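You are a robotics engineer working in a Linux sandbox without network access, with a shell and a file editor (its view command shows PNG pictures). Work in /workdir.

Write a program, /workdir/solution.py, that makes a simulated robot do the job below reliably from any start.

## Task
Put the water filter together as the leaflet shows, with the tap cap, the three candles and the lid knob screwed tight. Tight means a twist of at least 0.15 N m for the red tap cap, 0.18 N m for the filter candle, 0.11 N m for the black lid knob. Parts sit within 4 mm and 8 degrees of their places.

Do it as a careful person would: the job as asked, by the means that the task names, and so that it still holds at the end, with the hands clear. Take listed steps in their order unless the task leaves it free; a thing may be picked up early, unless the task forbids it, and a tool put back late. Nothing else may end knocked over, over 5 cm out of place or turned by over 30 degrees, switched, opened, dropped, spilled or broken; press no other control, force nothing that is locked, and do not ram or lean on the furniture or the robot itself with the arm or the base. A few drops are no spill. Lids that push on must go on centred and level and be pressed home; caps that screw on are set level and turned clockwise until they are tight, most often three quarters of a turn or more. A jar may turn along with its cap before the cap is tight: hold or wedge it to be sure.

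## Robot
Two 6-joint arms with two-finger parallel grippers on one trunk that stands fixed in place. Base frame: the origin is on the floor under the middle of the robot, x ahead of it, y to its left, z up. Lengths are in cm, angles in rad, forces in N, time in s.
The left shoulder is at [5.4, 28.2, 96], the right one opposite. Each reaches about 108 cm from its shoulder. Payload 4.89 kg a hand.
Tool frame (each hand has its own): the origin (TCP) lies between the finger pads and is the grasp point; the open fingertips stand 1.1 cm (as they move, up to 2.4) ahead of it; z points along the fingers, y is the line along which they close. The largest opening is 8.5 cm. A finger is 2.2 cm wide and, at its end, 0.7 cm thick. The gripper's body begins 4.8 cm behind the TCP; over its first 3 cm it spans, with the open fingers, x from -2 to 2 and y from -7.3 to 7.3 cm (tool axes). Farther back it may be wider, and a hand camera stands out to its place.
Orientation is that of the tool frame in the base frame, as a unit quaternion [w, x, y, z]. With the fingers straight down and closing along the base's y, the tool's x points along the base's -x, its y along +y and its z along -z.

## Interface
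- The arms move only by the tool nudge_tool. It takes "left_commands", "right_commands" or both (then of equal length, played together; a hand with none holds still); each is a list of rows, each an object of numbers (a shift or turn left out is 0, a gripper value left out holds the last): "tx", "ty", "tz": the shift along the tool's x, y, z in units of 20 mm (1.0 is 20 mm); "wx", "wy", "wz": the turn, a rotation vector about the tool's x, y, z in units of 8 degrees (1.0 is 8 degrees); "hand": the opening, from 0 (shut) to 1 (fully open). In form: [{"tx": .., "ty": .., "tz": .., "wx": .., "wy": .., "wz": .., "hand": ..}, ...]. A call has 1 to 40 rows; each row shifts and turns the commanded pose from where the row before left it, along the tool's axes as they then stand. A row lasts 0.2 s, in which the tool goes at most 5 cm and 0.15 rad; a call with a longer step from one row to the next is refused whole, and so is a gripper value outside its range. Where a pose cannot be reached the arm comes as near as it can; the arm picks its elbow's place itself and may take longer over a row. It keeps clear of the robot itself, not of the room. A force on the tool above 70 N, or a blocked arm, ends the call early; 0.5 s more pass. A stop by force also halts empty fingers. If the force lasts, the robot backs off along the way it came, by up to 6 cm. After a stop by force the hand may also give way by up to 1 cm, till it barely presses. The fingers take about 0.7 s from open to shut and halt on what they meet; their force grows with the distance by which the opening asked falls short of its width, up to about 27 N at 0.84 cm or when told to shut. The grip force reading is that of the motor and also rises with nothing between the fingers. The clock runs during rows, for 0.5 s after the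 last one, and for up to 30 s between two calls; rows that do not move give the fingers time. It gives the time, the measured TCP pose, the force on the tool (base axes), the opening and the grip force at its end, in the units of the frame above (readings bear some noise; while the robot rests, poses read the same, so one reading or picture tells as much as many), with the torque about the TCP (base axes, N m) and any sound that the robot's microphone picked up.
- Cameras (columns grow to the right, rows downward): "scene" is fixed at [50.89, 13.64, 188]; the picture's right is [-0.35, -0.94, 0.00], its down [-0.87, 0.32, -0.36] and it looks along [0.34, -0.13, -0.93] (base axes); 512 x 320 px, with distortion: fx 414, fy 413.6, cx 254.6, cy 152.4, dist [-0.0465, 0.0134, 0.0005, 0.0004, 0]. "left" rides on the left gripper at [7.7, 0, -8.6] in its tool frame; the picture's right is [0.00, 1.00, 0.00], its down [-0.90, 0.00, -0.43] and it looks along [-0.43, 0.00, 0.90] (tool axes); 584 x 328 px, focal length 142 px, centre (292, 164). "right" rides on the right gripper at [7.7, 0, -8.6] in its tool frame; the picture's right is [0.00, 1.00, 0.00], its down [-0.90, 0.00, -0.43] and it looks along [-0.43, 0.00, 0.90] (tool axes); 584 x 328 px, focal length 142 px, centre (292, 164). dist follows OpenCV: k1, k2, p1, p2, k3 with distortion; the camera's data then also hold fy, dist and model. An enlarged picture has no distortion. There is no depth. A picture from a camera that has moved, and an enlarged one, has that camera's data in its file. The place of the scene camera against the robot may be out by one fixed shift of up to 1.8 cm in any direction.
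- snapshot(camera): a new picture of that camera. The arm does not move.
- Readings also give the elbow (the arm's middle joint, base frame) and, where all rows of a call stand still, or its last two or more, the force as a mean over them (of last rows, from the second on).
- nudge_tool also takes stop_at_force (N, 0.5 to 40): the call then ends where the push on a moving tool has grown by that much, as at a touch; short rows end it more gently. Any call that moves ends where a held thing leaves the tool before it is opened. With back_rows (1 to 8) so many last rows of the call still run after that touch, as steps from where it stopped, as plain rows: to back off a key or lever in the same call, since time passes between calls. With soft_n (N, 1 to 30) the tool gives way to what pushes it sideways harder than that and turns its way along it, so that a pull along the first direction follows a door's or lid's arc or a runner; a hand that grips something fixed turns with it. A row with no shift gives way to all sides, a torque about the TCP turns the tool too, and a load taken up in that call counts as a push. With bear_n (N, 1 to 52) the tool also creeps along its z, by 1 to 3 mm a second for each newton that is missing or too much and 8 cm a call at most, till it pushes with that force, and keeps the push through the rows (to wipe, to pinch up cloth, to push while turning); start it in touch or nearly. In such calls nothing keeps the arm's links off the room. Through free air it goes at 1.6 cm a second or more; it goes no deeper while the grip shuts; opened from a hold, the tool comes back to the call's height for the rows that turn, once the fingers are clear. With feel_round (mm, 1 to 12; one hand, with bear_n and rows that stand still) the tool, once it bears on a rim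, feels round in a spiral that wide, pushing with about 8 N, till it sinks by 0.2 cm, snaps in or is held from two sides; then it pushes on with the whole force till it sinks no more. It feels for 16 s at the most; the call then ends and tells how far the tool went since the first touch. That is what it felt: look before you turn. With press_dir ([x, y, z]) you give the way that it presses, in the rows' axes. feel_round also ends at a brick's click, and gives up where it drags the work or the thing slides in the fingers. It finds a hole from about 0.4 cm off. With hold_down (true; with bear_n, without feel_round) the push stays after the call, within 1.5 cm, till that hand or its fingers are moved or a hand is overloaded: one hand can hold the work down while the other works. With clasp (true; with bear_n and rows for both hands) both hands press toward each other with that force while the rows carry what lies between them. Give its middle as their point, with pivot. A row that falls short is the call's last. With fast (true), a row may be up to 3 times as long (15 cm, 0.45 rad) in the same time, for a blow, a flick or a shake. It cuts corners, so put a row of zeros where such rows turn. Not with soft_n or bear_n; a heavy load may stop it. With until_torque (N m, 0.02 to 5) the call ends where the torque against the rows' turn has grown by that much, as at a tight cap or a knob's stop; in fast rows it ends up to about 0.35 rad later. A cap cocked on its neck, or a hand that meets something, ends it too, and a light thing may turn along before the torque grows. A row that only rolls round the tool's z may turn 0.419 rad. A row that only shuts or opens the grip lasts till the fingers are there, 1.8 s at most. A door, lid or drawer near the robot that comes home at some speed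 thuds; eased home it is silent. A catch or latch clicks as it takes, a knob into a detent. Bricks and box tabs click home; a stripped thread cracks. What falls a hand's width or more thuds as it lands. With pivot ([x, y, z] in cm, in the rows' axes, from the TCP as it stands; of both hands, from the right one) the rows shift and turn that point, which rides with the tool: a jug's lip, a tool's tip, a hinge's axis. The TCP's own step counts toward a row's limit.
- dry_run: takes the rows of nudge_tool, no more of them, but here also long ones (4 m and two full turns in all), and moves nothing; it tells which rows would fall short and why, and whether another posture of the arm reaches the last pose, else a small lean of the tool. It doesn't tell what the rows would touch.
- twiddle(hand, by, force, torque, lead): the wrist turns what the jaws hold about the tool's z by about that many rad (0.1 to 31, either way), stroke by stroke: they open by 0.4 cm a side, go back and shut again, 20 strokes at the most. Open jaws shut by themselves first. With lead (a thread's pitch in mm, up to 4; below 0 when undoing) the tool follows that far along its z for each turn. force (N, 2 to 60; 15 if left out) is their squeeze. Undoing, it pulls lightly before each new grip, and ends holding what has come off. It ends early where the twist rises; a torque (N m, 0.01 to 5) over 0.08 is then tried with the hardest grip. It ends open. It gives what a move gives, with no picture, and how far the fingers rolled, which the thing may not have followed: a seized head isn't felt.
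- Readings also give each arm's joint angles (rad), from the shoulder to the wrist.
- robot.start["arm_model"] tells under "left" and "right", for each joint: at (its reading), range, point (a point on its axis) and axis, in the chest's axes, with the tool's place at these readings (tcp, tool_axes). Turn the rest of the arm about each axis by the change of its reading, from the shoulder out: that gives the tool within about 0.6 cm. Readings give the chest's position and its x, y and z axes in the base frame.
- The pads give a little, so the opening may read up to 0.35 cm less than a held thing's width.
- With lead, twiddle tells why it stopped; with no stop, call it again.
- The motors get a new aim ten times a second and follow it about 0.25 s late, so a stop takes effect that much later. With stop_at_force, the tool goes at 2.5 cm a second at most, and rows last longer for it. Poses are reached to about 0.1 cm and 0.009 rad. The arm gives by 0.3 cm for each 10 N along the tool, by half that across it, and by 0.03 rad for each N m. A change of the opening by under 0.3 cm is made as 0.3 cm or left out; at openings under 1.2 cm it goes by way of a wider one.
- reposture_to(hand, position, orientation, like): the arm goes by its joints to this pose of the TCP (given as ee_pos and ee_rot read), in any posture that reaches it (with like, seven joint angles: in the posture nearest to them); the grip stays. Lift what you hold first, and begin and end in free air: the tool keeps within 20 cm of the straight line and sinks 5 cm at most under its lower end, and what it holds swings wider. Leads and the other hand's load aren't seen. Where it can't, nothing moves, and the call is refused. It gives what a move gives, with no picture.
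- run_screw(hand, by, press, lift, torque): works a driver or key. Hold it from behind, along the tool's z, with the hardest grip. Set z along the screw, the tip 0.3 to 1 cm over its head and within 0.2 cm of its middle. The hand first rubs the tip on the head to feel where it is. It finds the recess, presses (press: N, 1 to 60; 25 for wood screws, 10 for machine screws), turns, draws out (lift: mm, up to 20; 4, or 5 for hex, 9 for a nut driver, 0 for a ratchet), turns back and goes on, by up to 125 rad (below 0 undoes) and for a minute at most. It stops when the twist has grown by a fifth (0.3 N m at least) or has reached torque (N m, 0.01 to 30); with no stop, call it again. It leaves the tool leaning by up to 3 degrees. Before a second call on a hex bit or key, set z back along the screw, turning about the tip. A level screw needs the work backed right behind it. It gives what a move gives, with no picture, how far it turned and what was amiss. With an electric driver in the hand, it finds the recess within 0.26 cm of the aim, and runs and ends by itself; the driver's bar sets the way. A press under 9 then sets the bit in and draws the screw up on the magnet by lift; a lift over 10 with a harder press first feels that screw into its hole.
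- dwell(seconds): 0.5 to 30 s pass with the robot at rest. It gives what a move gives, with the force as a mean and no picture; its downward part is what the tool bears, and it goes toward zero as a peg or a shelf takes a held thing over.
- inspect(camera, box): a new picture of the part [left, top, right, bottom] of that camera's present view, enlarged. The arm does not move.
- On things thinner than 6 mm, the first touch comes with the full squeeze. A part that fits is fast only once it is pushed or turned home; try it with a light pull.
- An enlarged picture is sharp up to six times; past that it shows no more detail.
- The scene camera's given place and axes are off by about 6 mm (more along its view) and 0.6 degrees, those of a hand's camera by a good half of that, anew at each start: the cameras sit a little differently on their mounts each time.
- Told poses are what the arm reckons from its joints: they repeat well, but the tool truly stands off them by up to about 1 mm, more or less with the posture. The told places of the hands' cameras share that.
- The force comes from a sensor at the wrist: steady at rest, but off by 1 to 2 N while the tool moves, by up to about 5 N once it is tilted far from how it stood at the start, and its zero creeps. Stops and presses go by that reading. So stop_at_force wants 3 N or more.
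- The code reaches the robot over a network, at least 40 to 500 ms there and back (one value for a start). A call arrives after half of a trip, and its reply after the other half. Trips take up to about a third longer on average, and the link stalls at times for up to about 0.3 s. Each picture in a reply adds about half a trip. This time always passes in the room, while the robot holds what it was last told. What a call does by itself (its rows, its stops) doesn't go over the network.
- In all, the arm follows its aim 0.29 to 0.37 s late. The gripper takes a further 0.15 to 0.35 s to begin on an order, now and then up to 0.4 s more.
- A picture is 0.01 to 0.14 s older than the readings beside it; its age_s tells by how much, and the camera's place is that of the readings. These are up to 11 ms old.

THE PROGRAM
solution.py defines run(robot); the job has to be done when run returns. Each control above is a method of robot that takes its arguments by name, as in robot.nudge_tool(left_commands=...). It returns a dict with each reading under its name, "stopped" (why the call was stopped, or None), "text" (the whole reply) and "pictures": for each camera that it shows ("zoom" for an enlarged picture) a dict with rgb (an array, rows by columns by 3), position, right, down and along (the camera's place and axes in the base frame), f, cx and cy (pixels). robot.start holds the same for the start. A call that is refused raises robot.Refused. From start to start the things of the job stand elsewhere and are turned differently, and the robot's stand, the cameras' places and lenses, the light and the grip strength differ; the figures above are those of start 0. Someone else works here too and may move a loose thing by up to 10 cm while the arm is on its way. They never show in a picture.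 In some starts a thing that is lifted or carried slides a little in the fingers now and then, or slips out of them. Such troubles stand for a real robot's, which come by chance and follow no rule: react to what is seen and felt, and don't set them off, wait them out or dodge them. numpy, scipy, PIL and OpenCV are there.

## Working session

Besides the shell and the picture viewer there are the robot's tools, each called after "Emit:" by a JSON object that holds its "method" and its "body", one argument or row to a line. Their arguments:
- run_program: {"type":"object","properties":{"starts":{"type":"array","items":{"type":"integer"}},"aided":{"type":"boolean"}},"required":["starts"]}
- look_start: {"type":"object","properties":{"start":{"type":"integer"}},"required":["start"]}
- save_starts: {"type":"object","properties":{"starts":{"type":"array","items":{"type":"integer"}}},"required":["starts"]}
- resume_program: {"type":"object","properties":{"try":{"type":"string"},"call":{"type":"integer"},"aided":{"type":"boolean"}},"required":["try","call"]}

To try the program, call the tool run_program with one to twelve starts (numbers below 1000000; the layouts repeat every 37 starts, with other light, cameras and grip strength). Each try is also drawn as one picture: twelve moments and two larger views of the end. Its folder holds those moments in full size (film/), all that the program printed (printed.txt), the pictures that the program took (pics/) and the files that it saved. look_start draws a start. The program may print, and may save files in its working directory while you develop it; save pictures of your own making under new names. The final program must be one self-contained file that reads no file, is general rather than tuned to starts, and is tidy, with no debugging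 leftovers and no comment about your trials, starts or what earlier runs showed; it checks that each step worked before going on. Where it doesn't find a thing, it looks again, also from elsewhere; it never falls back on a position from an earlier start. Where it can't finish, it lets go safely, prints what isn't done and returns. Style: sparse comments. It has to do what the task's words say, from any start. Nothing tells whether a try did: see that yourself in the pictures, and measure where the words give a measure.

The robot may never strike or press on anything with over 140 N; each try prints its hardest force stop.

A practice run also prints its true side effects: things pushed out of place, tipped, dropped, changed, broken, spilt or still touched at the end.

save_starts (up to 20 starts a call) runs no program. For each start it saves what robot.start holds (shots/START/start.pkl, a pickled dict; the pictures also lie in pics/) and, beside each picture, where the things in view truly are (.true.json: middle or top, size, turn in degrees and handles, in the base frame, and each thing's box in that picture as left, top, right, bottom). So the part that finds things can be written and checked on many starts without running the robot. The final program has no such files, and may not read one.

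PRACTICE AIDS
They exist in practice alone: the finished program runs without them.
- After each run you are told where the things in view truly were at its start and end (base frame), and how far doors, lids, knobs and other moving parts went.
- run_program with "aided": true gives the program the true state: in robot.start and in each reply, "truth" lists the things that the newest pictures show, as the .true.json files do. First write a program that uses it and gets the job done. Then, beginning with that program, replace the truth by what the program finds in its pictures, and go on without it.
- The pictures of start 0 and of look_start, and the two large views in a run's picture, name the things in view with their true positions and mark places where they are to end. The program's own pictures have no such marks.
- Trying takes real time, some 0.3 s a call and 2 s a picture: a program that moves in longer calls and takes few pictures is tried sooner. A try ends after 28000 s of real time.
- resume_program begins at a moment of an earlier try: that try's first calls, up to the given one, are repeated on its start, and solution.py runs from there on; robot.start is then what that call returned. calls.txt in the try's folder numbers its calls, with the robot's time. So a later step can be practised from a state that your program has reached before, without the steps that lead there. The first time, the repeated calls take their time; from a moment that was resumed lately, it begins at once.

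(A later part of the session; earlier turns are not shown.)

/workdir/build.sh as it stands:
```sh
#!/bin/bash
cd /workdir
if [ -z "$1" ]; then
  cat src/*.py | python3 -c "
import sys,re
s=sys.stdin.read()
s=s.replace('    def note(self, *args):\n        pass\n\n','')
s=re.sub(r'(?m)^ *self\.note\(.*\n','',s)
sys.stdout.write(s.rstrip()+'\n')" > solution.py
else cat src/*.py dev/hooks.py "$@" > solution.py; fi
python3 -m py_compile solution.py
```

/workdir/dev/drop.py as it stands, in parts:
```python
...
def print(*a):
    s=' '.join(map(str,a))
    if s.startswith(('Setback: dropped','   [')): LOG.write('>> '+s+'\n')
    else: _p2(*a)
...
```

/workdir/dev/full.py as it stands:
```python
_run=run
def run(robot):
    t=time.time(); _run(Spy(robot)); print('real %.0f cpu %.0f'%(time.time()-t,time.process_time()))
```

```bash
cd /workdir && cat src/a_head.py src/d_arm.py
```

```text
"""Assembles the water filter: pin, tap cap, cartridge, plate, washers, candles, ring, upper tank, sieve, lid, knob.

Every part is a solid of revolution. Its outline is fitted to pictures of the hand cameras, on the table, in the
fingers and in its place. Lengths are in cm, angles in rad.
"""
from functools import cached_property
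from itertools import product

import cv2
import numpy as np
from scipy.ndimage import distance_transform_edt, maximum_filter
from scipy.spatial.transform import Rotation

UP = np.array([0., 0., 1.])
DEG = np.pi / 180
TABLE = 74.


class Trouble(Exception):
    """A step has not worked."""


def turn(vector):
    return Rotation.from_rotvec(vector).as_matrix()


def turn_of(matrix):
    return Rotation.from_matrix(matrix).as_rotvec()


def heading(angle):
    return np.array([np.cos(angle), np.sin(angle), 0.])


def bearing(vector):
    return np.arctan2(vector[1], vector[0])


def wrap(angle, period=2 * np.pi):
    return (angle + period / 2) % period - period / 2


def span(vector):
    return np.hypot(vector[..., 0], vector[..., 1])


def unit(vector):
    return vector / np.linalg.norm(vector)


def swing(a, b):
    """The shortest rotation that takes direction a to direction b."""
    axis = np.cross(a, b)
    size = np.linalg.norm(axis)
    return turn(axis / max(size, 1e-9) * np.arctan2(size, a @ b))


# ---------------------------------------------------------------- moving

CAMERA = np.array([7.7, 0, -8.63]), turn([0, -.4445, 0]) @ turn([0, 0, np.pi / 2])
FULL_OPENING = 8.5
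JOINT_HOUSING = np.array([5.5 * heading(a * np.pi / 4) - 3 * UP for a in range(8)] + [-6 * UP])
ROW = 'tx', 'ty', 'tz', 'wx', 'wy', 'wz', 'hand'


def tool_axes(yaw, tilt):
    """Fingers down, leaning by tilt toward the direction yaw; they close across that direction."""
    return turn(yaw * UP) @ turn([0, -tilt, 0]) @ np.diag([-1., 1, -1])


def yaw_of(rot):
    return np.arctan2(-rot[0, 1], rot[1, 1])


def blend(a, b, shares):
    """Poses between two others; the hand never turns by way of facing backward."""
    yaws = yaw_of(a[1]), yaw_of(b[1])
    rests = turn(-yaws[0] * UP) @ a[1], turn(-yaws[1] * UP) @ b[1]
    lean = turn_of(rests[1] @ rests[0].T)
    return [(a[0] + s * (b[0] - a[0]), turn((yaws[0] + s * (yaws[1] - yaws[0])) * UP) @ turn(s * lean) @ rests[0])
            for s in shares]


def turn_between(a, b):
    yaw = yaw_of(b[1]) - yaw_of(a[1])
    return abs(yaw) + np.linalg.norm(turn_of(b[1].T @ turn(yaw * UP) @ a[1]))


def raised(pose, height):
    return pose[0] + height * UP, pose[1]


def turned(pose, centre, angle):
    """The pose swung round an upright axis."""
    rot = turn(angle * UP)
    return centre + rot @ (pose[0] - centre), rot @ pose[1]


def pose_gap(a, b):
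    return np.linalg.norm(a[0] - b[0]) + 10 * np.linalg.norm(turn_of(a[1].T @ b[1]))


def hand_points(opening):
    """Points over the gripper's surface, closer together on the fingers."""
    points = []
    for i, (low, high) in enumerate(hand_boxes(opening)):
        pitch = .6 if i in (0, 1, 4, 5) else 1.6 if i != 10 else 4
        grid = np.stack(np.meshgrid(*(np.linspace(a, b, int((b - a) / pitch) + 2) for a, b in zip(low, high))), -1)
        grid = grid.reshape(-1, 3)
        points.append(grid[((grid == low) | (grid == high)).any(1)])
    return np.vstack(points)


class Arm:
    def __init__(self, robot, side):
        self.robot, self.side = robot, side
        self.reply = robot.start
        self.aim = self.reading()
        self.offset = np.zeros(3)
        self.asked = FULL_OPENING
        self.mount = CAMERA
        self.table_colour = None
        self.shift = np.zeros(3)
        self.load = None
        self.found = {}
        picture = robot.start['pictures'][side]
        self.lens = picture['f'], np.array([picture['cx'], picture['cy']]), np.array(picture['rgb'].shape[1::-1])
        model = robot.start['arm_model'][side]
        points, across, tcp = np.array(model['point']), np.array(model['axis'][1]), np.array(model['tcp'])
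        self.shoulder = points[0] + robot.start['chest position']
        self.inset = (tcp - points[0]) @ across
        self.wrist = (tcp - points[5]) @ model['tool_axes'][2], np.linalg.norm(np.cross(tcp - points[5], model['tool_axes'][2]))
        self.length = sum(np.linalg.norm(np.cross(points[b] - points[a], across)) for a, b in ((1, 3), (3, 4)))

    def told(self, name):
        return np.array(self.reply[f'{self.side}_{name}'], float)

    def reading(self):
        return self.told('ee_pos'), Rotation.from_quat(np.roll(self.told('ee_rot'), -1)).as_matrix()

    @property
    def pose(self):
        pos, rot = self.reading()
        return pos + self.offset, rot

    @property
    def commanded(self):
        return self.aim[0] + self.offset, self.aim[1]

    @property
    def opening(self):
        return float(self.told('opening'))

    def facing(self, point):
        """The direction in which the arm stretches to reach a point."""
        way = point - self.shoulder
        return bearing(way) - np.arcsin(self.inset / span(way))

    def wrist_joints(self, pose):
        pos, rot = pose
        last = pos - self.wrist[0] * rot[:, 2]
        across = heading(self.facing(last) + np.pi / 2)
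        middle = last - self.wrist[1] * unit(np.cross(rot[:, 2], across))
        return np.array([middle - self.inset * across, middle, last])

    def spare_reach(self, pose):
        """How much farther the elbow could stretch at this pose."""
        return self.length - np.linalg.norm(self.wrist_joints(pose)[0] - self.shoulder)

    def placed(self, points, pose):
        """Where points of the hand, and the underside of the wrist, stand at a pose."""
        return np.vstack([points @ pose[1].T + pose[0], *(joint + JOINT_HOUSING for joint in self.wrist_joints(pose))])

    def send(self, rows, **options):
        try:
            self.reply = self.robot.nudge_tool(**{f'{self.side}_commands': rows}, **options)
        except self.robot.Refused as refusal:
            raise Trouble(refusal)
        return self.reply['stopped']

    def follow(self, poses, opening=None, trust=0., **options):
        """Runs through the poses, one a row, and returns why it stopped early, if it did.

        trust is how far the commanded pose is then taken to be the measured one.
        """
        if opening is not None:
            self.asked = opening
        steps = []
        for a, b in zip([self.commanded] + poses, poses):
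            count = 1 + int(max(np.linalg.norm(b[0] - a[0]) / 4.5, np.linalg.norm(turn_of(a[1].T @ b[1])) / .147))
            steps += blend(a, b, np.arange(1, count + 1) / count)
        for first in range(0, len(steps), 40):
            path, rows = [self.aim], []
            for target, axes in steps[first:first + 40]:
                pos, rot = path[-1]
                # rows count in hundredths of a cm and of a degree; what is left over goes into the next row
                shift = np.round((target - self.offset - pos) @ rot, 2)
                twist = np.round(turn_of(rot.T @ axes) / DEG, 2)
                rows.append(dict(zip(ROW, map(float, np.r_[shift / 2, twist / 8, self.asked / FULL_OPENING]))))
                path.append((pos + rot @ shift, rot @ turn(twist * DEG)))
            stopped = self.send(rows, **options)
            here = self.reading()
            if stopped and 'as far along' in stopped:
                passed = [pose for a, b in zip(path, path[1:]) for pose in blend(a, b, np.linspace(0, 1, 11))]
                self.aim = min(passed, key=lambda pose: pose_gap(pose, here))
            elif stopped or trust and pose_gap(path[-1], here) > .4:
                self.aim = here
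            else:
                self.aim = blend(path[-1], here, [trust])[0]
            if stopped:
                return stopped
        return None

    def move(self, *poses, opening=None, step=3., **options):
        """Goes through the poses, easing in and out; step is the most cm a row."""
        path = [self.commanded, *poses]
        rows = [max(np.linalg.norm(b[0] - a[0]) / step, turn_between(a, b) / .13, 1e-6) for a, b in zip(path, path[1:])]
        ends = np.r_[0, np.cumsum(rows)]
        count = int(np.ceil(ends[-1])) + (0 if 'stop_at_force' in options else 3)
        pace = np.ones(count) if 'stop_at_force' in options else np.minimum(np.minimum(
            np.arange(1, count + 1) / 2, np.arange(count, 0, -1) / 4), 1)
        marks = np.cumsum(pace) / pace.sum() * ends[-1]
        legs = np.clip(np.searchsorted(ends, marks - 1e-9) - 1, 0, len(rows) - 1)
        return self.follow([blend(path[i], path[i + 1], [(m - ends[i]) / rows[i]])[0] for i, m in zip(legs, marks)],
                           opening, **options)

    def creep(self, pose, force=4, trust=0., step=.4):
        """Goes slowly to a pose. Returns whether it met something on the way."""
        stopped = self.move(pose, step=step, stop_at_force=force, trust=trust)
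        if stopped and 'as much as was asked' not in stopped:
            raise Trouble(stopped)
        return bool(stopped)

    def bear(self, force, seconds):
        """Presses straight down with a force, and eases off again."""
        down = [float(c) for c in -self.aim[1][2]]
        self.follow([self.commanded] * int(seconds * 5), bear_n=force, press_dir=down, trust=1)
        self.creep(raised(self.commanded, -1), 3)

    def twist(self, centre):
        """The torque on the resting hand about an upright axis, in N m."""
        torques = []
        for _ in range(2):
            self.reply = self.robot.dwell(seconds=.5)
            torques.append(self.told('ft_torque') + np.cross(self.pose[0] - centre, self.told('mean force')) / 100)
        return np.mean(torques, 0)[2]

    def grip(self, opening):
        self.asked = opening
        self.send([{'hand': opening / FULL_OPENING}])
        return self.opening

    def picture(self, box):
        shot = self.robot.inspect(camera=self.side, box=[int(b) for b in box])['pictures']['zoom']
        rot = Rotation.from_matrix(np.c_[shot['right'], shot['down'], shot['along']] @ CAMERA[1].T).as_matrix()
        pos = np.array(shot['position']) - rot @ CAMERA[0]
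        self.offset = np.clip(pos - self.reading()[0], -.25, .25) + self.shift
        return View(shot, (pos + self.shift, rot), self.opening, self.mount, self.table_colour)

    def look(self, *bodies, margin=1.):
        """An enlarged picture that holds these bodies."""
        f, centre, size = self.lens
        pos, rot = self.pose
        points = np.vstack([b.world(heading(a) * (b.shape.radius + margin) + z * UP)[None] for b in bodies
                            for a in np.arange(12) * np.pi / 6 for z in (-margin / 2, b.shape.height + margin / 2)])
        points = ((points - pos) @ rot - self.mount[0]) @ self.mount[1]
        pixels = np.clip(centre + f * points[:, :2] / np.maximum(points[:, 2:], .5), 0, size)
        low, high = pixels.min(0), pixels.max(0)
        half = size / 2 * np.clip(((high - low) / size).max(), 1 / 6, 1)
        middle = np.clip((low + high) / 2, half, size - half)
        return self.picture(np.r_[middle - half, middle + half])

    def hold(self, body, pose=None):
        pos, rot = pose or self.pose
        self.load = Body(body.kind, (body.pos - pos) @ rot, rot.T @ body.rot)

    def held(self, pose=None):
        """The held part as it stands with the hand at a pose."""
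        pos, rot = pose or self.pose
        return Body(self.load.kind, pos + rot @ self.load.pos, rot @ self.load.rot)

    def pose_for(self, place, near, axis=UP):
        """The pose, much like near, in which the held part has its foot at place and stands along axis."""
        rot = swing(near @ self.load.rot[:, 2], axis) @ near
        return place - rot @ self.load.pos, rot
```

```bash
cd /workdir && cat src/b_shapes.py src/c_vision.py
```

```text
# ---------------------------------------------------------------- the parts

class Shape:
    """A profile of (radius, height, edge, colour) points, running from the bottom round the outside to the top.

    edge weighs how clearly that circle shows; colour is that of the face which ends there.
    """
    CELL = .05

    def __init__(self, *points, glass=False, reversible=False):
        self.profile = np.array([p[:2] for p in points], float)
        self.edges = [p[2] for p in points]
        self.colours = [p[3] if len(p) > 3 else None for p in points]
        self.glass, self.reversible = glass, reversible
        self.radius, self.height = self.profile.max(0)

    @property
    def small(self):
        return self.radius < 3

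    @cached_property
    def postures(self):
        """The ways in which it may come to rest."""
        if not self.small:
            return [np.eye(3)]
        sides = [turn(a * DEG * UP) @ turn([0, np.pi / 2, 0]) for a in range(0, 180 if self.reversible else 360, 20)]
        return [np.eye(3)] + sides + ([] if self.reversible else [turn([0, np.pi, 0])])

    @cached_property
    def distances(self):
        """Distance to the solid and all that lies under it, by height (from -4) and radius."""
        solid = np.zeros((int((self.height + 8) / self.CELL), int((self.radius + 4) / self.CELL)), np.uint8)
        cv2.fillPoly(solid, [np.round((self.profile + [0, 4]) / self.CELL).astype(np.int32)], 1)
        solid = np.maximum.accumulate(solid[::-1], 0)[::-1]
        return (distance_transform_edt(1 - solid) - distance_transform_edt(solid)) * self.CELL

    def hides(self, points, eye):
        """Which points the solid hides from the eye, both in its own frame."""
        rays = eye - points
        length = np.linalg.norm(rays, axis=1)[:, None]
        (r0, z0), (r1, z1) = self.profile[:-1].T, self.profile[1:].T
        flat = z0 == z1
        slope = (r1 - r0) / np.where(flat, 1, z1 - z0)
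        (x, y, z), (dx, dy, dz) = points.T[..., None], (rays / length).T[..., None]
        t = (z0 - z) / np.where(np.abs(dz) < 1e-9, 1e-9, dz)
        r = np.hypot(x + t * dx, y + t * dy)
        hit = flat & (t > .06) & (t < length) & ((r - r0) * (r - r1) < 0)
        r = r0 + slope * (z - z0)
        a, b, c = dx * dx + dy * dy - (slope * dz) ** 2, x * dx + y * dy - r * slope * dz, x * x + y * y - r * r
        root = np.sqrt(np.maximum(b * b - a * c, 0))
        for sign in (-1, 1):
            t = (sign * root - b) / np.where(np.abs(a) < 1e-9, 1e-9, a)
            hit |= ~flat & (root > 0) & (t > .06) & (t < length) & ((z + t * dz - z0) * (z + t * dz - z1) < 0)
        return hit.any(1)


SHAPES = {
    'tank': Shape((0, 0, 0), (7.98, 0, .5), (7.98, 2.5, .5, 'black'), (7.48, 3, .5), (7.48, 12.5, 1), (7.25, 12.5, .5),
                  (7.25, 3.4, .3), (2.7, 3.4, .3), (2.7, 4.5, .5), (2.35, 4.5, .3), (2.35, 3.4, .3), (0, 3.4, 0, 'grey')),
    'tap': Shape((0, 0, 0), (1.1, 0, .7), (1.1, 2.8, .7, 'white'), (1, 2.9, .3), (.77, 2.9, .3, 'white'), (.66, 2.78, 1),
                 (.66, .5, 0), (0, .5, 0)),
    'pin': Shape((0, 0, 0), (.48, 0, 0), (.6, .12, .7), (.6, 3.28, 1, 'orange'), (.48, 3.4, .4), (0, 3.4, 0, 'orange'),
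                 reversible=True),
    'cap': Shape((0, 0, 0), (1.55, 0, .7), (1.55, 2.9, 1, 'red'), (1.4, 3.05, .4), (0, 3.05, 0, 'red')),
    'cartridge': Shape((0, 0, 0), (2.1, 0, 0), (2.25, .15, .7), (2.25, 1.57, .7, 'white'), (2.25, 5.17, .7),
                       (2.25, 6.6, 1, 'white'), (2.1, 6.75, .4), (0, 6.75, 0, 'white'), reversible=True),
    'plate': Shape((0, 0, 0), (6.9, 0, 0), (7.1, .8, 0), (7.9, .8, .7), (7.9, 1.3, 1), (7.08, 1.3, .5, 'white'),
                   (7.08, 2.9, .5), (6.88, 3.1, .3), (6.6, 3.1, 1, 'white'), (6.6, 1.3, .5), (0, 1.3, 0, 'white')),
    'stud': Shape((0, 0, 0), (.58, 0, .3), (.58, 1.85, .3, 'white'), (.45, 2, .3), (.3, 2, 1), (0, 2, 0, 'black')),
    'washer': Shape((.68, .05, .5), (1.6, 0, .7), (1.6, .5, 1, 'black'), (.75, .5, .7, 'black'), (.68, .05, 0),
                    reversible=True),
    'candle': Shape((0, 0, 0), (1.8, 0, .7), (1.8, 1.8, 1, 'blue'), (1.8, 6.2, 0, 'white'), (1.5, 6.9, 1),
                    (0, 7.2, 0, 'white')),
    'ring': Shape((7.16, 0, .5), (7.9, 0, .7), (7.9, .88, 1), (7.2, .88, 1, 'yellow'), (7.16, 0, 0)),
    'upper tank': Shape((7.2, 0, .5), (7.5, 0, 1), (7.5, 10, 1, 'teal'), (7.2, 10, .5), (7.2, 0, 0), glass=True),
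    'sieve': Shape((0, 0, 0), (6.9, 0, .3), (6.9, 1.4, 0), (7.8, 1.4, .5), (7.8, 1.78, 1), (6.63, 1.78, 1, 'blue'),
                   (6.63, .33, 1), (.79, .33, 1), (.79, 1.78, .5, 'blue'), (0, 1.78, 0, 'blue')),
    'lid': Shape((0, 0, 0), (6.5, 0, 0), (6.5, .7, 0), (7.8, .7, .5), (7.8, .94, 1), (6.6, 1.06, 0, 'steel'),
                 (1.3, 1.6, .5, 'steel'), (1.3, 2.8, .5), (.36, 2.8, .3), (.36, 4.2, .3), (0, 4.2, 0)),
    'knob': Shape((0, 0, 0), (1.6, 0, 1), (1.6, 2.2, .5, 'black'), (1.31, 2.5, .3), (0, 2.5, 0, 'black')),
    'cap bore': Shape((1.15, 0, 1)),
    'knob bore': Shape((.42, 0, 1)),
}


class Body:
    """A part: the middle of its foot, and its axes."""

    def __init__(self, kind, pos, rot=None):
        self.kind, self.shape = kind, SHAPES[kind]
        self.pos = np.array(pos, float)
        self.rot = np.eye(3) if rot is None else np.array(rot)
        self.ground = TABLE

    def copy(self):
        return Body(self.kind, self.pos, self.rot)

    @property
    def middle(self):
        return self.pos + self.rot[:, 2] * self.shape.height / 2

    @property
    def top(self):
        return self.pos[2] + max(self.rot[2, 2], 0) * self.shape.height + span(self.rot[:, 2]) * self.shape.radius

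    @property
    def bottom(self):
        return 2 * self.middle[2] - self.top

    @property
    def spread(self):
        """How far it stands out sideways from its middle."""
        return np.hypot(self.shape.radius, span(self.rot[:, 2]) * self.shape.height / 2)

    @property
    def lean(self):
        return np.arccos(np.clip(self.rot[2, 2], -1, 1))

    @property
    def fallen(self):
        return self.shape.small and self.rot[2, 2] < .7

    @property
    def head_down(self):
        return self.rot[2, 2] < -.7

    def local(self, points):
        return (points - self.pos) @ np.linalg.inv(self.rot).T

    def world(self, points):
        return points @ self.rot.T + self.pos

    def distance(self, points):
        table, cell = self.shape.distances, self.shape.CELL
        p = self.local(points)
        if self.fallen:
            return np.maximum(span(p) - self.shape.radius, np.maximum(-p[..., 2], p[..., 2] - self.shape.height))
        rows = np.clip(np.round((p[..., 2] + 4) / cell).astype(int), 0, table.shape[0] - 1)
        return table[rows, np.minimum(np.round(span(p) / cell).astype(int), table.shape[1] - 1)]


def resting(kind, place, rot):
    """A body that lies on a surface, with its middle over place."""
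    body = Body(kind, place, rot)
    body.pos += place - np.r_[body.middle[:2], body.bottom]
    return body


def finger_tip(opening):
    """How far the fingertips stand ahead of the TCP."""
    return np.sqrt(5.67 ** 2 - (opening / 2 - .55) ** 2) - 3.25


def hand_boxes(opening):
    """The gripper as boxes (low corner, high corner) in the tool frame."""
    y, z = opening / 2, finger_tip(opening)
    finger = [((-1.1, y, z - 3.8), (1.1, y + .7, z)), ((-.8, y + .7, z - 4.2), (.8, y + 1.25, z - .55)),
              ((-1.5, y, z - 5.6), (1.5, y + 3.1, z - 3.9)), ((-1.5, 2, -9.8), (1.5, min(7.3, y + 5.2), z - 5.6))]
    mirrored = [((a[0], -b[1], a[2]), (b[0], -a[1], b[2])) for a, b in finger]
    body = [((-2, -4.2, -9), (2, 4.2, -4.8)), ((-5.4, -3.8, -15), (3.8, 3.8, -9)),
            ((-5, -5, -30), (5, 5, -15)), ((6.4, -2.2, -12), (10, 2.2, -8))]
    return np.array(finger + mirrored + body)


# ---------------------------------------------------------------- seeing

class View:
    """A picture, with the camera's corrected pose and the pose of the hand that carries it."""

    def __init__(self, picture, tool, opening, mount, table_colour=None):
        self.rgb = picture['rgb']
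        self.size = np.array(self.rgb.shape[1::-1])
        self.f = picture['f']
        self.centre = np.array([picture['cx'], picture['cy']]) - .5
        self.tool, self.opening = tool, opening
        self.image = cv2.GaussianBlur(np.sqrt(self.rgb.astype(np.float32) + 6), (0, 0), 1)
        self.table_colour = table_colour
        self.masks = {}
        self.set_mount(mount)

    def set_mount(self, mount):
        self.eye, self.axes = self.tool[0] + self.tool[1] @ mount[0], self.tool[1] @ mount[1]

    def project(self, points):
        p = (points - self.eye) @ self.axes
        return self.centre + self.f * p[..., :2] / np.maximum(p[..., 2:], .01)

    def scale(self, point):
        """Pixels a cm at a point."""
        return self.f / max((point - self.eye) @ self.axes[:, 2], 1)

    @staticmethod
    def sample(image, pixels):
        pixels = pixels.astype(np.float32)
        return cv2.remap(image, pixels[..., 0], pixels[..., 1], cv2.INTER_LINEAR)

    @cached_property
    def grain(self):
        """Edge direction (as a doubled angle), with a length near 1 on a clear edge."""
        gx, gy = (cv2.Sobel(self.image, cv2.CV_32F, *d, scale=1 / 8) for d in ((1, 0), (0, 1)))
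        xx, yy, xy = (cv2.GaussianBlur((a * b).sum(2), (0, 0), .7) for a, b in ((gx, gx), (gy, gy), (gx, gy)))
        floor = 2 * np.median(xx + yy) + .08 ** 2
        return np.dstack([xx - yy, 2 * xy]) / (xx + yy + min(floor, .2 ** 2))[..., None]

    @cached_property
    def tones(self):
        """Redness, blueness and brightness as logarithms, all zero on the table."""
        r, g, b = 2 * np.log(self.image).transpose(2, 0, 1)
        tones = np.dstack([r - g, b - g, np.maximum(r, np.maximum(g, b))])
        return tones if self.table_colour is None else tones - np.float32(self.table_colour)

    def mask(self, colour):
        if colour not in self.masks:
            self.masks[colour] = COLOURS[colour](*self.tones.transpose(2, 0, 1)).astype(np.float32)
        return self.masks[colour]

    def sees(self, points, others=()):
        """Which points lie in the picture and are hidden neither by the hand nor by the other bodies."""
        pixels = self.project(points)
        seen = ((pixels > 3) & (pixels < self.size - 4)).all(1)
        eye = (self.eye - self.tool[0]) @ self.tool[1]
        rays = (points - self.eye) @ self.tool[1] + 1e-9
        boxes = hand_boxes(self.opening)[:9, :, None] + np.array([-.08, .08])[:, None, None]
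        t = (boxes - eye) / rays
        enter, leave = t.min(1).max(2), t.max(1).min(2)
        seen &= ~((enter < leave) & (leave > 0) & (enter < 1)).any(0)
        for other in others:
            if not other.shape.glass and seen.any():
                seen[seen] = ~other.shape.hides(other.local(points[seen]), other.local(self.eye))
        return seen


def above(value, level, width):
    return np.clip((value - level) / width + .5, 0, 1)


def within(value, low, high, width):
    return above(value, low, width) * above(-value, -high, width)


COLOURS = {
    'red': lambda r, b, v: above(r, .42, .15) * above(b, -.08, .1),
    'orange': lambda r, b, v: above(r, .36, .12) * above(-b, .1, .1),
    'yellow': lambda r, b, v: within(r, .12, .36, .08) * above(-b, .42, .15),
    'blue': lambda r, b, v: above(b, .4, .15) * above(-r, .03, .1),
    'white': lambda r, b, v: within(b, .07, .4, .06) * within(r, -.03, .2, .06) * above(v, -.5, .3),
    'grey': lambda r, b, v: within(b, .1, .48, .08) * within(r, -.08, .2, .06),
    'steel': lambda r, b, v: COLOURS['grey'](r, b, v) - 3 * above(b, .68, .1),
    'black': lambda r, b, v: above(b, .05, .1) * above(-v, .45, .2) * within(r, -.15, .28, .1),
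    'teal': lambda r, b, v: within(r, -.25, -.03, .04) * within(b, .03, .4, .06),
}


class Outline:
    """The edges and the coloured faces of a body that a view should show."""

    def __init__(self, view, body, others=(), pitch=6):
        shape, eye = body.shape, body.local(view.eye)
        step = pitch / view.scale(body.middle)
        points, tangents, weights, faces, colours = [], [], [], [], []

        def circle(radius, height, most):
            angles = np.linspace(0, 2 * np.pi, int(np.clip(2 * np.pi * radius / step, 12, most)), endpoint=False)
            return np.c_[radius * np.cos(angles), radius * np.sin(angles), 0 * angles + height]

        for i, (r, z) in enumerate(shape.profile):
            r0, z0 = shape.profile[max(i - 1, 0)]
            if shape.edges[i]:
                points.append(circle(r, z, 90))
                tangents.append(np.cross(UP, points[-1]) / r)
                weights.append(np.full(len(points[-1]), shape.edges[i] * min(r * 2 * np.pi / step / len(points[-1]), 1.5)))
            if r == r0 and z - z0 > .45 and span(eye) > 1.1 * r:
                count = int(np.clip((z - z0) * span(eye) / np.linalg.norm(eye) / step, 1, 25))
                heights = z0 + (z - z0) * (np.arange(count) + .5) / count
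                for sign in (-1, 1):
                    side = heading(bearing(eye) + sign * np.arccos(r / span(eye))) * (r + .004)
                    points.append(side + heights[:, None] * UP)
                    tangents.append(np.tile(UP, (count, 1)))
                    weights.append(np.ones(count))
            if shape.colours[i]:
                for mix in (.35, .65):
                    faces.append(circle(r0 + mix * (r - r0) + .01, z0 + mix * (z - z0) + .01, 16))
                    colours += [shape.colours[i]] * len(faces[-1])
        count = sum(map(len, points))
        both = np.vstack(points + faces)
        open_ = np.ones(len(both), bool) if shape.glass else ~shape.hides(both, eye)
        both = body.world(both)
        seen = open_ & view.sees(both, others)
        weights = np.concatenate(weights)
        self.view = view
        self.share = weights[seen[:count]].sum() / max(weights[open_[:count]].sum(), 1e-9)
        self.points, self.weights = both[:count][seen[:count]], weights[seen[:count]]
        self.faces, self.colours = both[count:][seen[count:]], np.array(colours)[seen[count:]]
        self.pixels = view.project(self.points)
        along = view.project(self.points + .01 * np.vstack(tangents)[seen[:count]] @ body.rot.T) - self.pixels
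        self.normals = along[:, ::-1] * [1, -1] / (np.linalg.norm(along, axis=1)[:, None] + 1e-12)

    def score(self, shifts=np.zeros((1, 3))):
        """For each shift of the body, how well edges and colours agree with the picture (0 to 1 each)."""
        view = self.view
        if len(self.points) < 8:
            return np.zeros(len(shifts)), np.zeros(len(shifts))
        nx, ny = self.normals.T
        grain = view.sample(view.grain, view.project(self.points + shifts[:, None]))
        edge = (grain * np.c_[nx * nx - ny * ny, 2 * nx * ny]).sum(2) @ self.weights / self.weights.sum()
        shares = [view.sample(view.mask(c), view.project(self.faces[self.colours == c] + shifts[:, None])).mean(1)
                  for c in set(self.colours) if (self.colours == c).sum() > 2]
        return np.maximum(edge, 0), np.mean(shares, 0) if shares else np.full(len(shifts), .5)

    def match(self, reach):
        """For each point: how far off the nearest edge lies, how sure that is, and its pixels a cm of shift."""
        view, normals = self.view, self.normals
        steps = np.arange(-reach - 1, reach + 1.01, .5)
        line = self.pixels[:, None] + steps[:, None] * normals[:, None]
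        tones = sum(view.sample(view.image, line + k * (normals[:, ::-1] * [1, -1])[:, None]) for k in (-1.5, 0, 1.5)) / 3
        slope = np.linalg.norm(tones[:, 2:] - tones[:, :-2], axis=2)
        before, here, after, steps = slope[:, :-2], slope[:, 1:-1], slope[:, 2:], steps[2:-2]
        merit = ((here >= before) & (here >= after)) * here / (here + .4) * np.exp(-.5 * (steps / (.6 * reach)) ** 2)
        best = np.arange(len(merit)), merit.argmax(1)
        a, b, c = before[best], here[best], after[best]
        offsets = steps[best[1]] + np.clip(.25 * (a - c) / np.minimum(a - 2 * b + c, -1e-6), -.5, .5)
        sure = (merit[best] > 0) * b * b / (b * b + .3 ** 2) * self.weights
        p = (self.points - view.eye) @ view.axes
        rates = np.c_[normals, -(normals * p[:, :2]).sum(1) / p[:, 2]] * view.f / p[:, 2:] @ view.axes.T
        return offsets, sure, rates


def robust_step(jacobian, offsets, sure, prior, stiffness, width):
    """A least-squares step that gives little weight to stray edges and is drawn to the prior."""
    step = np.zeros(jacobian.shape[1])
    for _ in range(4):
        weights = sure / (1 + ((offsets - jacobian @ step) / width) ** 2) / 8
        weighted = jacobian.T * weights
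        step = np.linalg.solve(weighted @ jacobian + np.diag(stiffness), weighted @ offsets + stiffness * prior)
    return step


FLAT = (3, 3, 1e-3, 1e-4, 1e-4, .5)
FREE = (3, 3, 3, .3, .3, .5)


def fit(views, body, others=(), slack=FLAT, axes=np.eye(3), reach=.3):
    """Moves the body onto its edges. slack: how far it may shift and turn, along and about the given axes."""
    moved, stiffness = np.zeros(6), 1 / np.array(slack, float) ** 2
    for share in (1, .7, .45, .3, .15, 0):
        rows = []
        for view in views:
            outline = Outline(view, body, others)
            if len(outline.points) >= 8:
                pixels = max(3, share * reach * view.scale(body.middle))
                offsets, sure, rates = outline.match(pixels)
                rows.append((np.c_[rates @ axes, np.cross(outline.points - body.middle, rates) @ axes], offsets, sure,
                             np.full(len(sure), pixels / 3)))
        if not rows:
            break
        jacobian, offsets, sure, width = (np.concatenate(part) for part in zip(*rows))
        step = robust_step(jacobian, offsets, sure, -moved, stiffness, width)
        moved += step
        middle = body.middle + axes @ step[:3]
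        body.rot = turn(axes @ step[3:]) @ body.rot
        body.pos += middle - body.middle
    return body


def merit(edge, colour, weight=.75):
    return edge * (1 - weight + weight * colour)


def quality(view, body, others=(), weight=.75):
    """How well the picture bears the body out, and how much of it is in sight. weight is that of the colours."""
    outline = Outline(view, body, others)
    return float(merit(*outline.score(), weight)[0]), outline.share


def slide(view, body, radius, others=(), plane=np.eye(3)[:2]):
    """Shifts the body to where it agrees best with the picture, within a radius."""
    step = max(2 / view.scale(body.middle), radius / 20)
    grid = np.arange(-np.ceil(radius / step), np.ceil(radius / step) + .1) * step
    shifts = np.stack(np.meshgrid(grid, grid), -1).reshape(-1, 2) @ plane
    body.pos += shifts[merit(*Outline(view, body, others, 8).score(shifts), .3).argmax()]
    return body


def refine(view, body, radius, others=(), plane=np.eye(3)[:2], **options):
    """The body as the picture has it: close to where it was, unless it fits clearly better farther off."""
    guesses = [fit([view], start, others, **options) for start in (body.copy(), slide(view, body.copy(), radius, others, plane))]
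    (near, near_share), (far, far_share) = (quality(view, guess, others, .3) for guess in guesses)
    return (guesses[1], far, far_share) if far > near + .03 else (guesses[0], near, near_share)


def search(view, kind, ground, area, count=4, postures=(np.eye(3),)):
    """The best bodies of a kind in an area (x0, x1, y0, y1), as (quality, body), best first.

    ground gives the height of the surface at any places.
    """
    step, side = .3, 24
    xs, ys = (low + step * np.arange(np.ceil((high - low) / step / side) * side) for low, high in (area[:2], area[2:]))
    places = np.stack(np.meshgrid(xs, ys, 0, indexing='ij'), -1)[:, :, 0]
    places[..., 2] = ground(places)
    scores = np.zeros((len(postures), len(xs), len(ys)))
    for k, i, j in product(range(len(postures)), range(0, len(xs), side), range(0, len(ys), side)):
        tile, centre = places[i:i + side, j:j + side], places[i + side // 2, j + side // 2]
        outline = Outline(view, resting(kind, centre, postures[k]), pitch=8)
        if outline.share > .25:
            scores[k, i:i + side, j:j + side] = merit(*outline.score(tile.reshape(-1, 3) - centre)).reshape(side, side)
    best = scores.max(0)
    peaks = np.argwhere((best == maximum_filter(best, 9)) & (best > .05))
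    found = []
    for i, j in sorted(peaks, key=lambda p: -best[tuple(p)])[:count]:
        body = fit([view], slide(view, resting(kind, places[i, j], postures[scores[:, i, j].argmax()]), .6))
        value, share = quality(view, body)
        found.append((value * min(1, share / .6), body))
    return sorted(found, key=lambda f: -f[0])


def locate(views, body, others):
    """The body as two pictures have it, as (quality, body): level as it is, unless it fits clearly better otherwise."""
    found = []
    for first, second in (views, views[::-1]):
        level = slide(first, body.copy(), 2.5, others)
        lifted = slide(second, level.copy(), 3, others, np.array([unit(level.middle - first.eye), np.zeros(3)]))
        for guess, slack, doubt in ((level, FLAT, 0), (lifted, FREE, .04)):
            fit(views, guess, others, slack)
            values, shares = np.transpose([quality(view, guess, others) for view in views])
            found.append((values @ shares / max(shares.sum(), .8) - doubt, guess))
    return max(found, key=lambda f: f[0])


def identify(views, guesses, others):
    """The best of the guesses as (quality, body). The likeliest are also tried leaning, as if propped on something."""
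    found = [locate(views, guess, others) for guess in guesses]
    for count in (3, 1):
        for (_, body), way in product(sorted(found, key=lambda f: -f[0])[:count], np.arange(4) * np.pi / 2):
            lean = turn((.1 if body.shape.small else .04) * count * heading(bearing(body.rot[:, 2]) + way))
            value, guess = locate(views, resting(body.kind, np.r_[body.middle[:2], body.bottom], lean @ body.rot), others)
            found.append((value - .04, guess))
    return max(found, key=lambda f: f[0])


def bore_shows(views, body, others):
    """Above 0 if the pictures show a bore in the body's foot, below 0 if they show a plain face there."""
    evidence = 0.
    for view in views:
        squareness = unit(body.pos - view.eye) @ body.rot[:, 2]
        if squareness > .25:
            bore = slide(view, Body(f'{body.kind} bore', body.pos, body.rot), .35, others, body.rot.T[:2])
            value, share = quality(view, bore, others, 0)
            evidence += squareness * share * (value - .6)
    return evidence


def calibrate(views, body, others, mount):
    """The camera's mount, and the body's place, that make all views of the body agree."""
    moved, stiffness = np.zeros(9), 1 / np.array([.4] * 3 + [.008] * 3 + [3, 3, .3]) ** 2
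    for reach in (None, .4, .3, .2, .12, .08, 0, 0):
        rows = []
        for view in views:
            view.set_mount(mount)
            seen = body if reach is not None else fit([view], slide(view, body.copy(), 3, others), others, (3, 3, 1) + FLAT[3:])
            outline = Outline(view, seen, others)
            if len(outline.points) >= 8:
                pixels = max(3, (reach or 0) * view.scale(body.middle))
                offsets, sure, rates = outline.match(pixels)
                axes = view.tool[1]
                rows.append((np.c_[-rates @ axes, -np.cross(outline.points - view.eye, rates) @ axes, rates],
                             offsets + rates @ (seen.pos - body.pos), sure, np.full(len(sure), pixels / 3 if seen is body else 20)))
        jacobian, offsets, sure, width = (np.concatenate(part) for part in zip(*rows))
        step = robust_step(jacobian, offsets, sure, -moved, stiffness, width)
        moved += step
        mount = mount[0] + step[:3], turn(step[3:6]) @ mount[1]
        body.pos += step[6:]
    for view in views:
        view.set_mount(mount)
    return mount
```

```bash
cd /workdir && sed -i "s/'turn'/'yaw'/g" dev/axis.py && cat dev/axis.py && ./build.sh dev/full.py dev/axis.py && python3 - <<'E'
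import json,glob
f=sorted(glob.glob('shots/*/*.true.json')+glob.glob('shots/*/pics/*.true.json'))[0]
print(f); print(open(f).read()[:1500])
E
```

```text
def true_offsets(job):
    t={x['name']:x for x in job.robot.truth}
    k=t['steel lower tank']; a=np.array(k['centre'])+2.5*heading((k['yaw']+90)*DEG) if 'yaw' in k else None
    return str(k) if a is None else ' '.join('%s %s'%(n.split()[-1],(a-t[n]['centre'])[:2]) for n in ('candle plate','blue sieve','steel lid') if n in t)
_na=Job.note_axis
def _n(self):
    _na(self)
    try: print('AXIS est',(self.fixed('tank')[0].pos-self.fixed('lid')[0].pos)[:2],'true',true_offsets(self))
    except Exception as e: print('AXIS',repr(e))
Job.note_axis=_n
shots/0/pics/000_left.true.json
{"time_s": 0.0, "things": [{"name": "steel lower tank", "centre": [85.5, -2.3, 80.2], "size": [16.0, 21.0, 12.5], "yaw": -93.0, "tilt": 0, "foot_top_z": [74.0, 86.5], "box": [147, 161, 228, 235]}, {"name": "orange valve pin", "centre": [68.8, -12.5, 75.7], "size": [1.2, 1.2, 3.4], "yaw": -77.0, "tilt": 0, "foot_top_z": [74.0, 77.4], "box": [138, 133, 154, 141]}, {"name": "mineral cartridge", "centre": [70.5, -31.2, 77.4], "size": [4.5, 4.5, 6.8], "yaw": -113.0, "tilt": 0, "foot_top_z": [74.0, 80.7], "box": [39, 133, 96, 158]}, {"name": "candle plate", "centre": [93.1, 17.5, 75.6], "size": [15.8, 15.8, 3.3], "yaw": -85.0, "tilt": 0, "foot_top_z": [74.0, 77.3], "box": [244, 187, 291, 226]}, {"name": "black washer", "centre": [105.7, 37.7, 75.5], "size": [3.2, 3.0, 0.5], "yaw": -69.0, "tilt": 0, "foot_top_z": [75.3, 75.8], "box": [320, 231, 329, 238]}, {"name": "black washer", "centre": [99.6, 35.4, 75.5], "size": [3.2, 3.0, 0.5], "yaw": -69.0, "tilt": 0, "foot_top_z": [75.3, 75.8], "box": [315, 218, 324, 226]}, {"name": "black washer", "centre": [93.5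, 33.1, 75.5], "size": [3.2, 3.0, 0.5], "yaw": -69.0, "tilt": 0, "foot_top_z": [75.3, 75.8], "box": [309, 205, 319, 213]}, {"name": "yellow sealing ring", "centre": [73.3, 41.2, 74.4], "size": [15.8, 15.8, 0.9], "yaw": -98.0, "tilt": 0, "foot_top_z": [74.0, 74.9], "box": [319, 123, 377, 177]}, {"name": "clear upper tank", "centre": [75.5, -43.8, 79.0], "size": [15.0, 15.0, 10.0], "yaw": -91.0, "tilt": 0, "foot_top_z": [74.0, 84.0],
```

Emit:
{"method": "run_program", "body": {
  "starts": [11,4],
  "aided": true
}}

```text
start 11: the program ran to its end; ended at 1331 s after 651 calls; force stops 0; side effects: none; picture: runs/044_start11/film.png
truly, at the start (base frame, cm): steel lower tank middle [85.0, -2.4, 80.2], turned -87.0 degrees; orange valve pin middle [71.8, -7.0, 75.7], turned -82.0 degrees; mineral cartridge middle [66.3, -23.5, 77.4], turned -73.0 degrees; candle plate middle [95.6, 17.6, 75.6], turned -88.0 degrees; black washer middle [101.2, 35.5, 75.5], turned -72.0 degrees; black washer middle [95.0, 33.5, 75.5], turned -72.0 degrees; black washer middle [88.8, 31.5, 75.5], turned -72.0 degrees; yellow sealing ring middle [71.9, 40.5, 74.4], turned -114.0 degrees; clear upper tank middle [76.2, -47.8, 79.0], turned -105.0 degrees; blue sieve middle [93.4, -23.7, 74.9], turned -95.0 degrees; steel lid middle [73.6, 16.6, 76.1], turned -89.0 degrees; red tap cap middle [63.5, -10.9, 75.5], turned -86.0 degrees; filter candle middle [74.7, -16.2, 77.6], turned -109.0 degrees; filter candle middle [75.3, -22.8, 77.6], turned -101.0 degrees; filter candle middle [75.7, -29.8, 77.6], turned -100.0 degrees; black lid knob middle [94.9, -39.8, 75.2], turned -110.0 degrees
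truly, at the end (base frame, cm): steel lower tank middle [84.6, -2.5, 80.2], turned -91.0 degrees; orange valve pin middle [75.2, -2.4, 80.3], turned -90.0 degrees; mineral cartridge middle [87.2, -2.5, 80.8], turned -63.0 degrees; candle plate middle [87.2, -2.6, 87.3], turned -91.0 degrees; black washer middle [85.4, 0.9, 87.2], turned -149.0 degrees; black washer middle [85.1, -6.0, 87.2], turned 177.0 degrees; black washer middle [91.3, -2.7, 87.2], turned -99.0 degrees; yellow sealing ring middle [87.2, -2.5, 87.4], turned 154.0 degrees; clear upper tank middle [87.2, -2.6, 92.9], turned -122.0 degrees; blue sieve middle [87.1, -2.6, 97.4], turned -87.0 degrees; steel lid middle [87.1, -2.5, 99.7], turned -118.0 degrees; red tap cap middle [75.2, -2.4, 81.0], turned -107.0 degrees; filter candle middle [91.2, -2.7, 91.1], turned -28.0 degrees; filter candle middle [85.3, 0.9, 91.1], turned -52.0 degrees; filter candle middle [85.2, -6.0, 91.1], turned -51.0 degrees; black lid knob middle [87.1, -2.5, 101.7], turned -54.0 degrees
AXIS est [-0.23  0.08] true plate [-0.2   0.06] sieve [-0.1   0.16] lid [-0.2   0.16]
The filter is put together.
real 1876 cpu 39

start 4: the program ran to its end; ended at 1502 s after 646 calls; force stops 0; side effects: none; picture: runs/044_start4/film.png
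truly, at the start (base frame, cm): steel lower tank middle [83.3, -3.4, 80.2], turned -94.0 degrees; orange valve pin middle [67.2, -1.9, 75.7], turned -61.0 degrees; mineral cartridge middle [74.0, -26.0, 77.4], turned -97.0 degrees; candle plate middle [93.4, 17.9, 75.6], turned -109.0 degrees; black washer middle [96.7, 39.3, 75.5], turned -66.0 degrees; black washer middle [90.8, 36.6, 75.5], turned -66.0 degrees; black washer middle [84.8, 33.9, 75.5], turned -66.0 degrees; yellow sealing ring middle [70.3, 36.8, 74.4], turned -89.0 degrees; clear upper tank middle [75.9, -42.0, 79.0], turned -85.0 degrees; blue sieve middle [95.1, -23.0, 74.9], turned -86.0 degrees; steel lid middle [69.7, 15.8, 76.1], turned -92.0 degrees; red tap cap middle [64.4, -17.7, 75.5], turned -115.0 degrees; filter candle middle [82.8, -17.3, 77.6], turned -80.0 degrees; filter candle middle [75.3, -16.8, 77.6], turned -86.0 degrees; filter candle middle [81.0, -24.9, 77.6], turned -118.0 degrees; black lid knob middle [95.4, -40.0, 75.2], turned -123.0 degrees
truly, at the end (base frame, cm): steel lower tank middle [83.1, -3.4, 80.2], turned -94.0 degrees; orange valve pin middle [73.7, -2.7, 80.3], turned -62.0 degrees; mineral cartridge middle [85.7, -3.5, 80.8], turned -82.0 degrees; candle plate middle [85.8, -3.6, 87.3], turned -96.0 degrees; yellow sealing ring middle [85.7, -3.6, 87.4], turned 173.0 degrees; clear upper tank middle [85.8, -3.7, 92.9], turned -88.0 degrees; blue sieve middle [85.7, -3.7, 97.4], turned -73.0 degrees; steel lid middle [85.6, -3.6, 99.7], turned -107.0 degrees; red tap cap middle [73.8, -2.7, 81.0], turned -123.0 degrees; filter candle middle [83.4, -6.8, 91.1], turned -99.0 degrees; filter candle middle [89.7, -4.0, 91.1], turned -41.0 degrees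; filter candle middle [84.2, 0.1, 91.1], turned -62.0 degrees; black lid knob middle [85.6, -3.6, 101.7], turned -44.0 degrees
AXIS est [-0.17  0.06] true plate [-0.21  0.03] sieve [-0.21  0.03] lid [-0.21  0.13]
The filter is put together.
real 2012 cpu 40
```

```bash
cd /workdir && for r in runs/044_start11 runs/044_start4; do echo $r; grep -E "axis|steer|twist|AXIS" $r/log.txt | tail -32; done
```

```text
runs/044_start11
128 twist cap 0.21 0.10
328 twist candle 0.32 0.04
404 twist candle 0.29 0.06
481 twist candle 0.40 0.02
576 axis tank [87.03 -2.56 73.95] lean 0.0 [ -0.23   0.08 -23.61] (0.59 0.28) (0.77 1.00) (0.69 0.28) (0.87 1.00)
>> AXIS est [-0.23  0.08] true plate [-0.2   0.06] sieve [-0.1   0.16] lid [-0.2   0.16]
596 steer [ -0.2    0.2  -26.97]
600 steer [ -0.     0.09 -26.96]
608 steer [  0.06  -0.02 -26.75]
616 steer [  0.06   0.   -26.67]
624 steer [ -0.     0.01 -26.58]
632 steer [  0.06  -0.01 -26.52]
640 steer [ -0.03  -0.18 -26.5 ]
647 twist knob 0.38 0.03
runs/044_start4
126 twist cap 0.31 -0.08
327 twist candle 0.31 -0.07
404 twist candle 0.25 -0.01
476 twist candle 0.19 -0.00
479 twist candle 0.28 -0.00
574 axis tank [85.65 -3.67 74.04] lean 0.0 [ -0.17   0.06 -23.54] (0.57 0.28) (0.77 1.00) (0.69 0.28) (0.85 1.00)
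>> AXIS est [-0.17  0.06] true plate [-0.21  0.03] sieve [-0.21  0.03] lid [-0.21  0.13]
595 steer [ -0.16  -0.07 -26.88]
599 steer [ -0.02  -0.1  -26.86]
607 steer [ -0.04  -0.06 -26.75]
615 steer [ -0.06  -0.08 -26.64]
623 steer [ -0.01  -0.08 -26.58]
631 steer [ -0.02  -0.08 -26.49]
642 twist knob 0.25 -0.08
```

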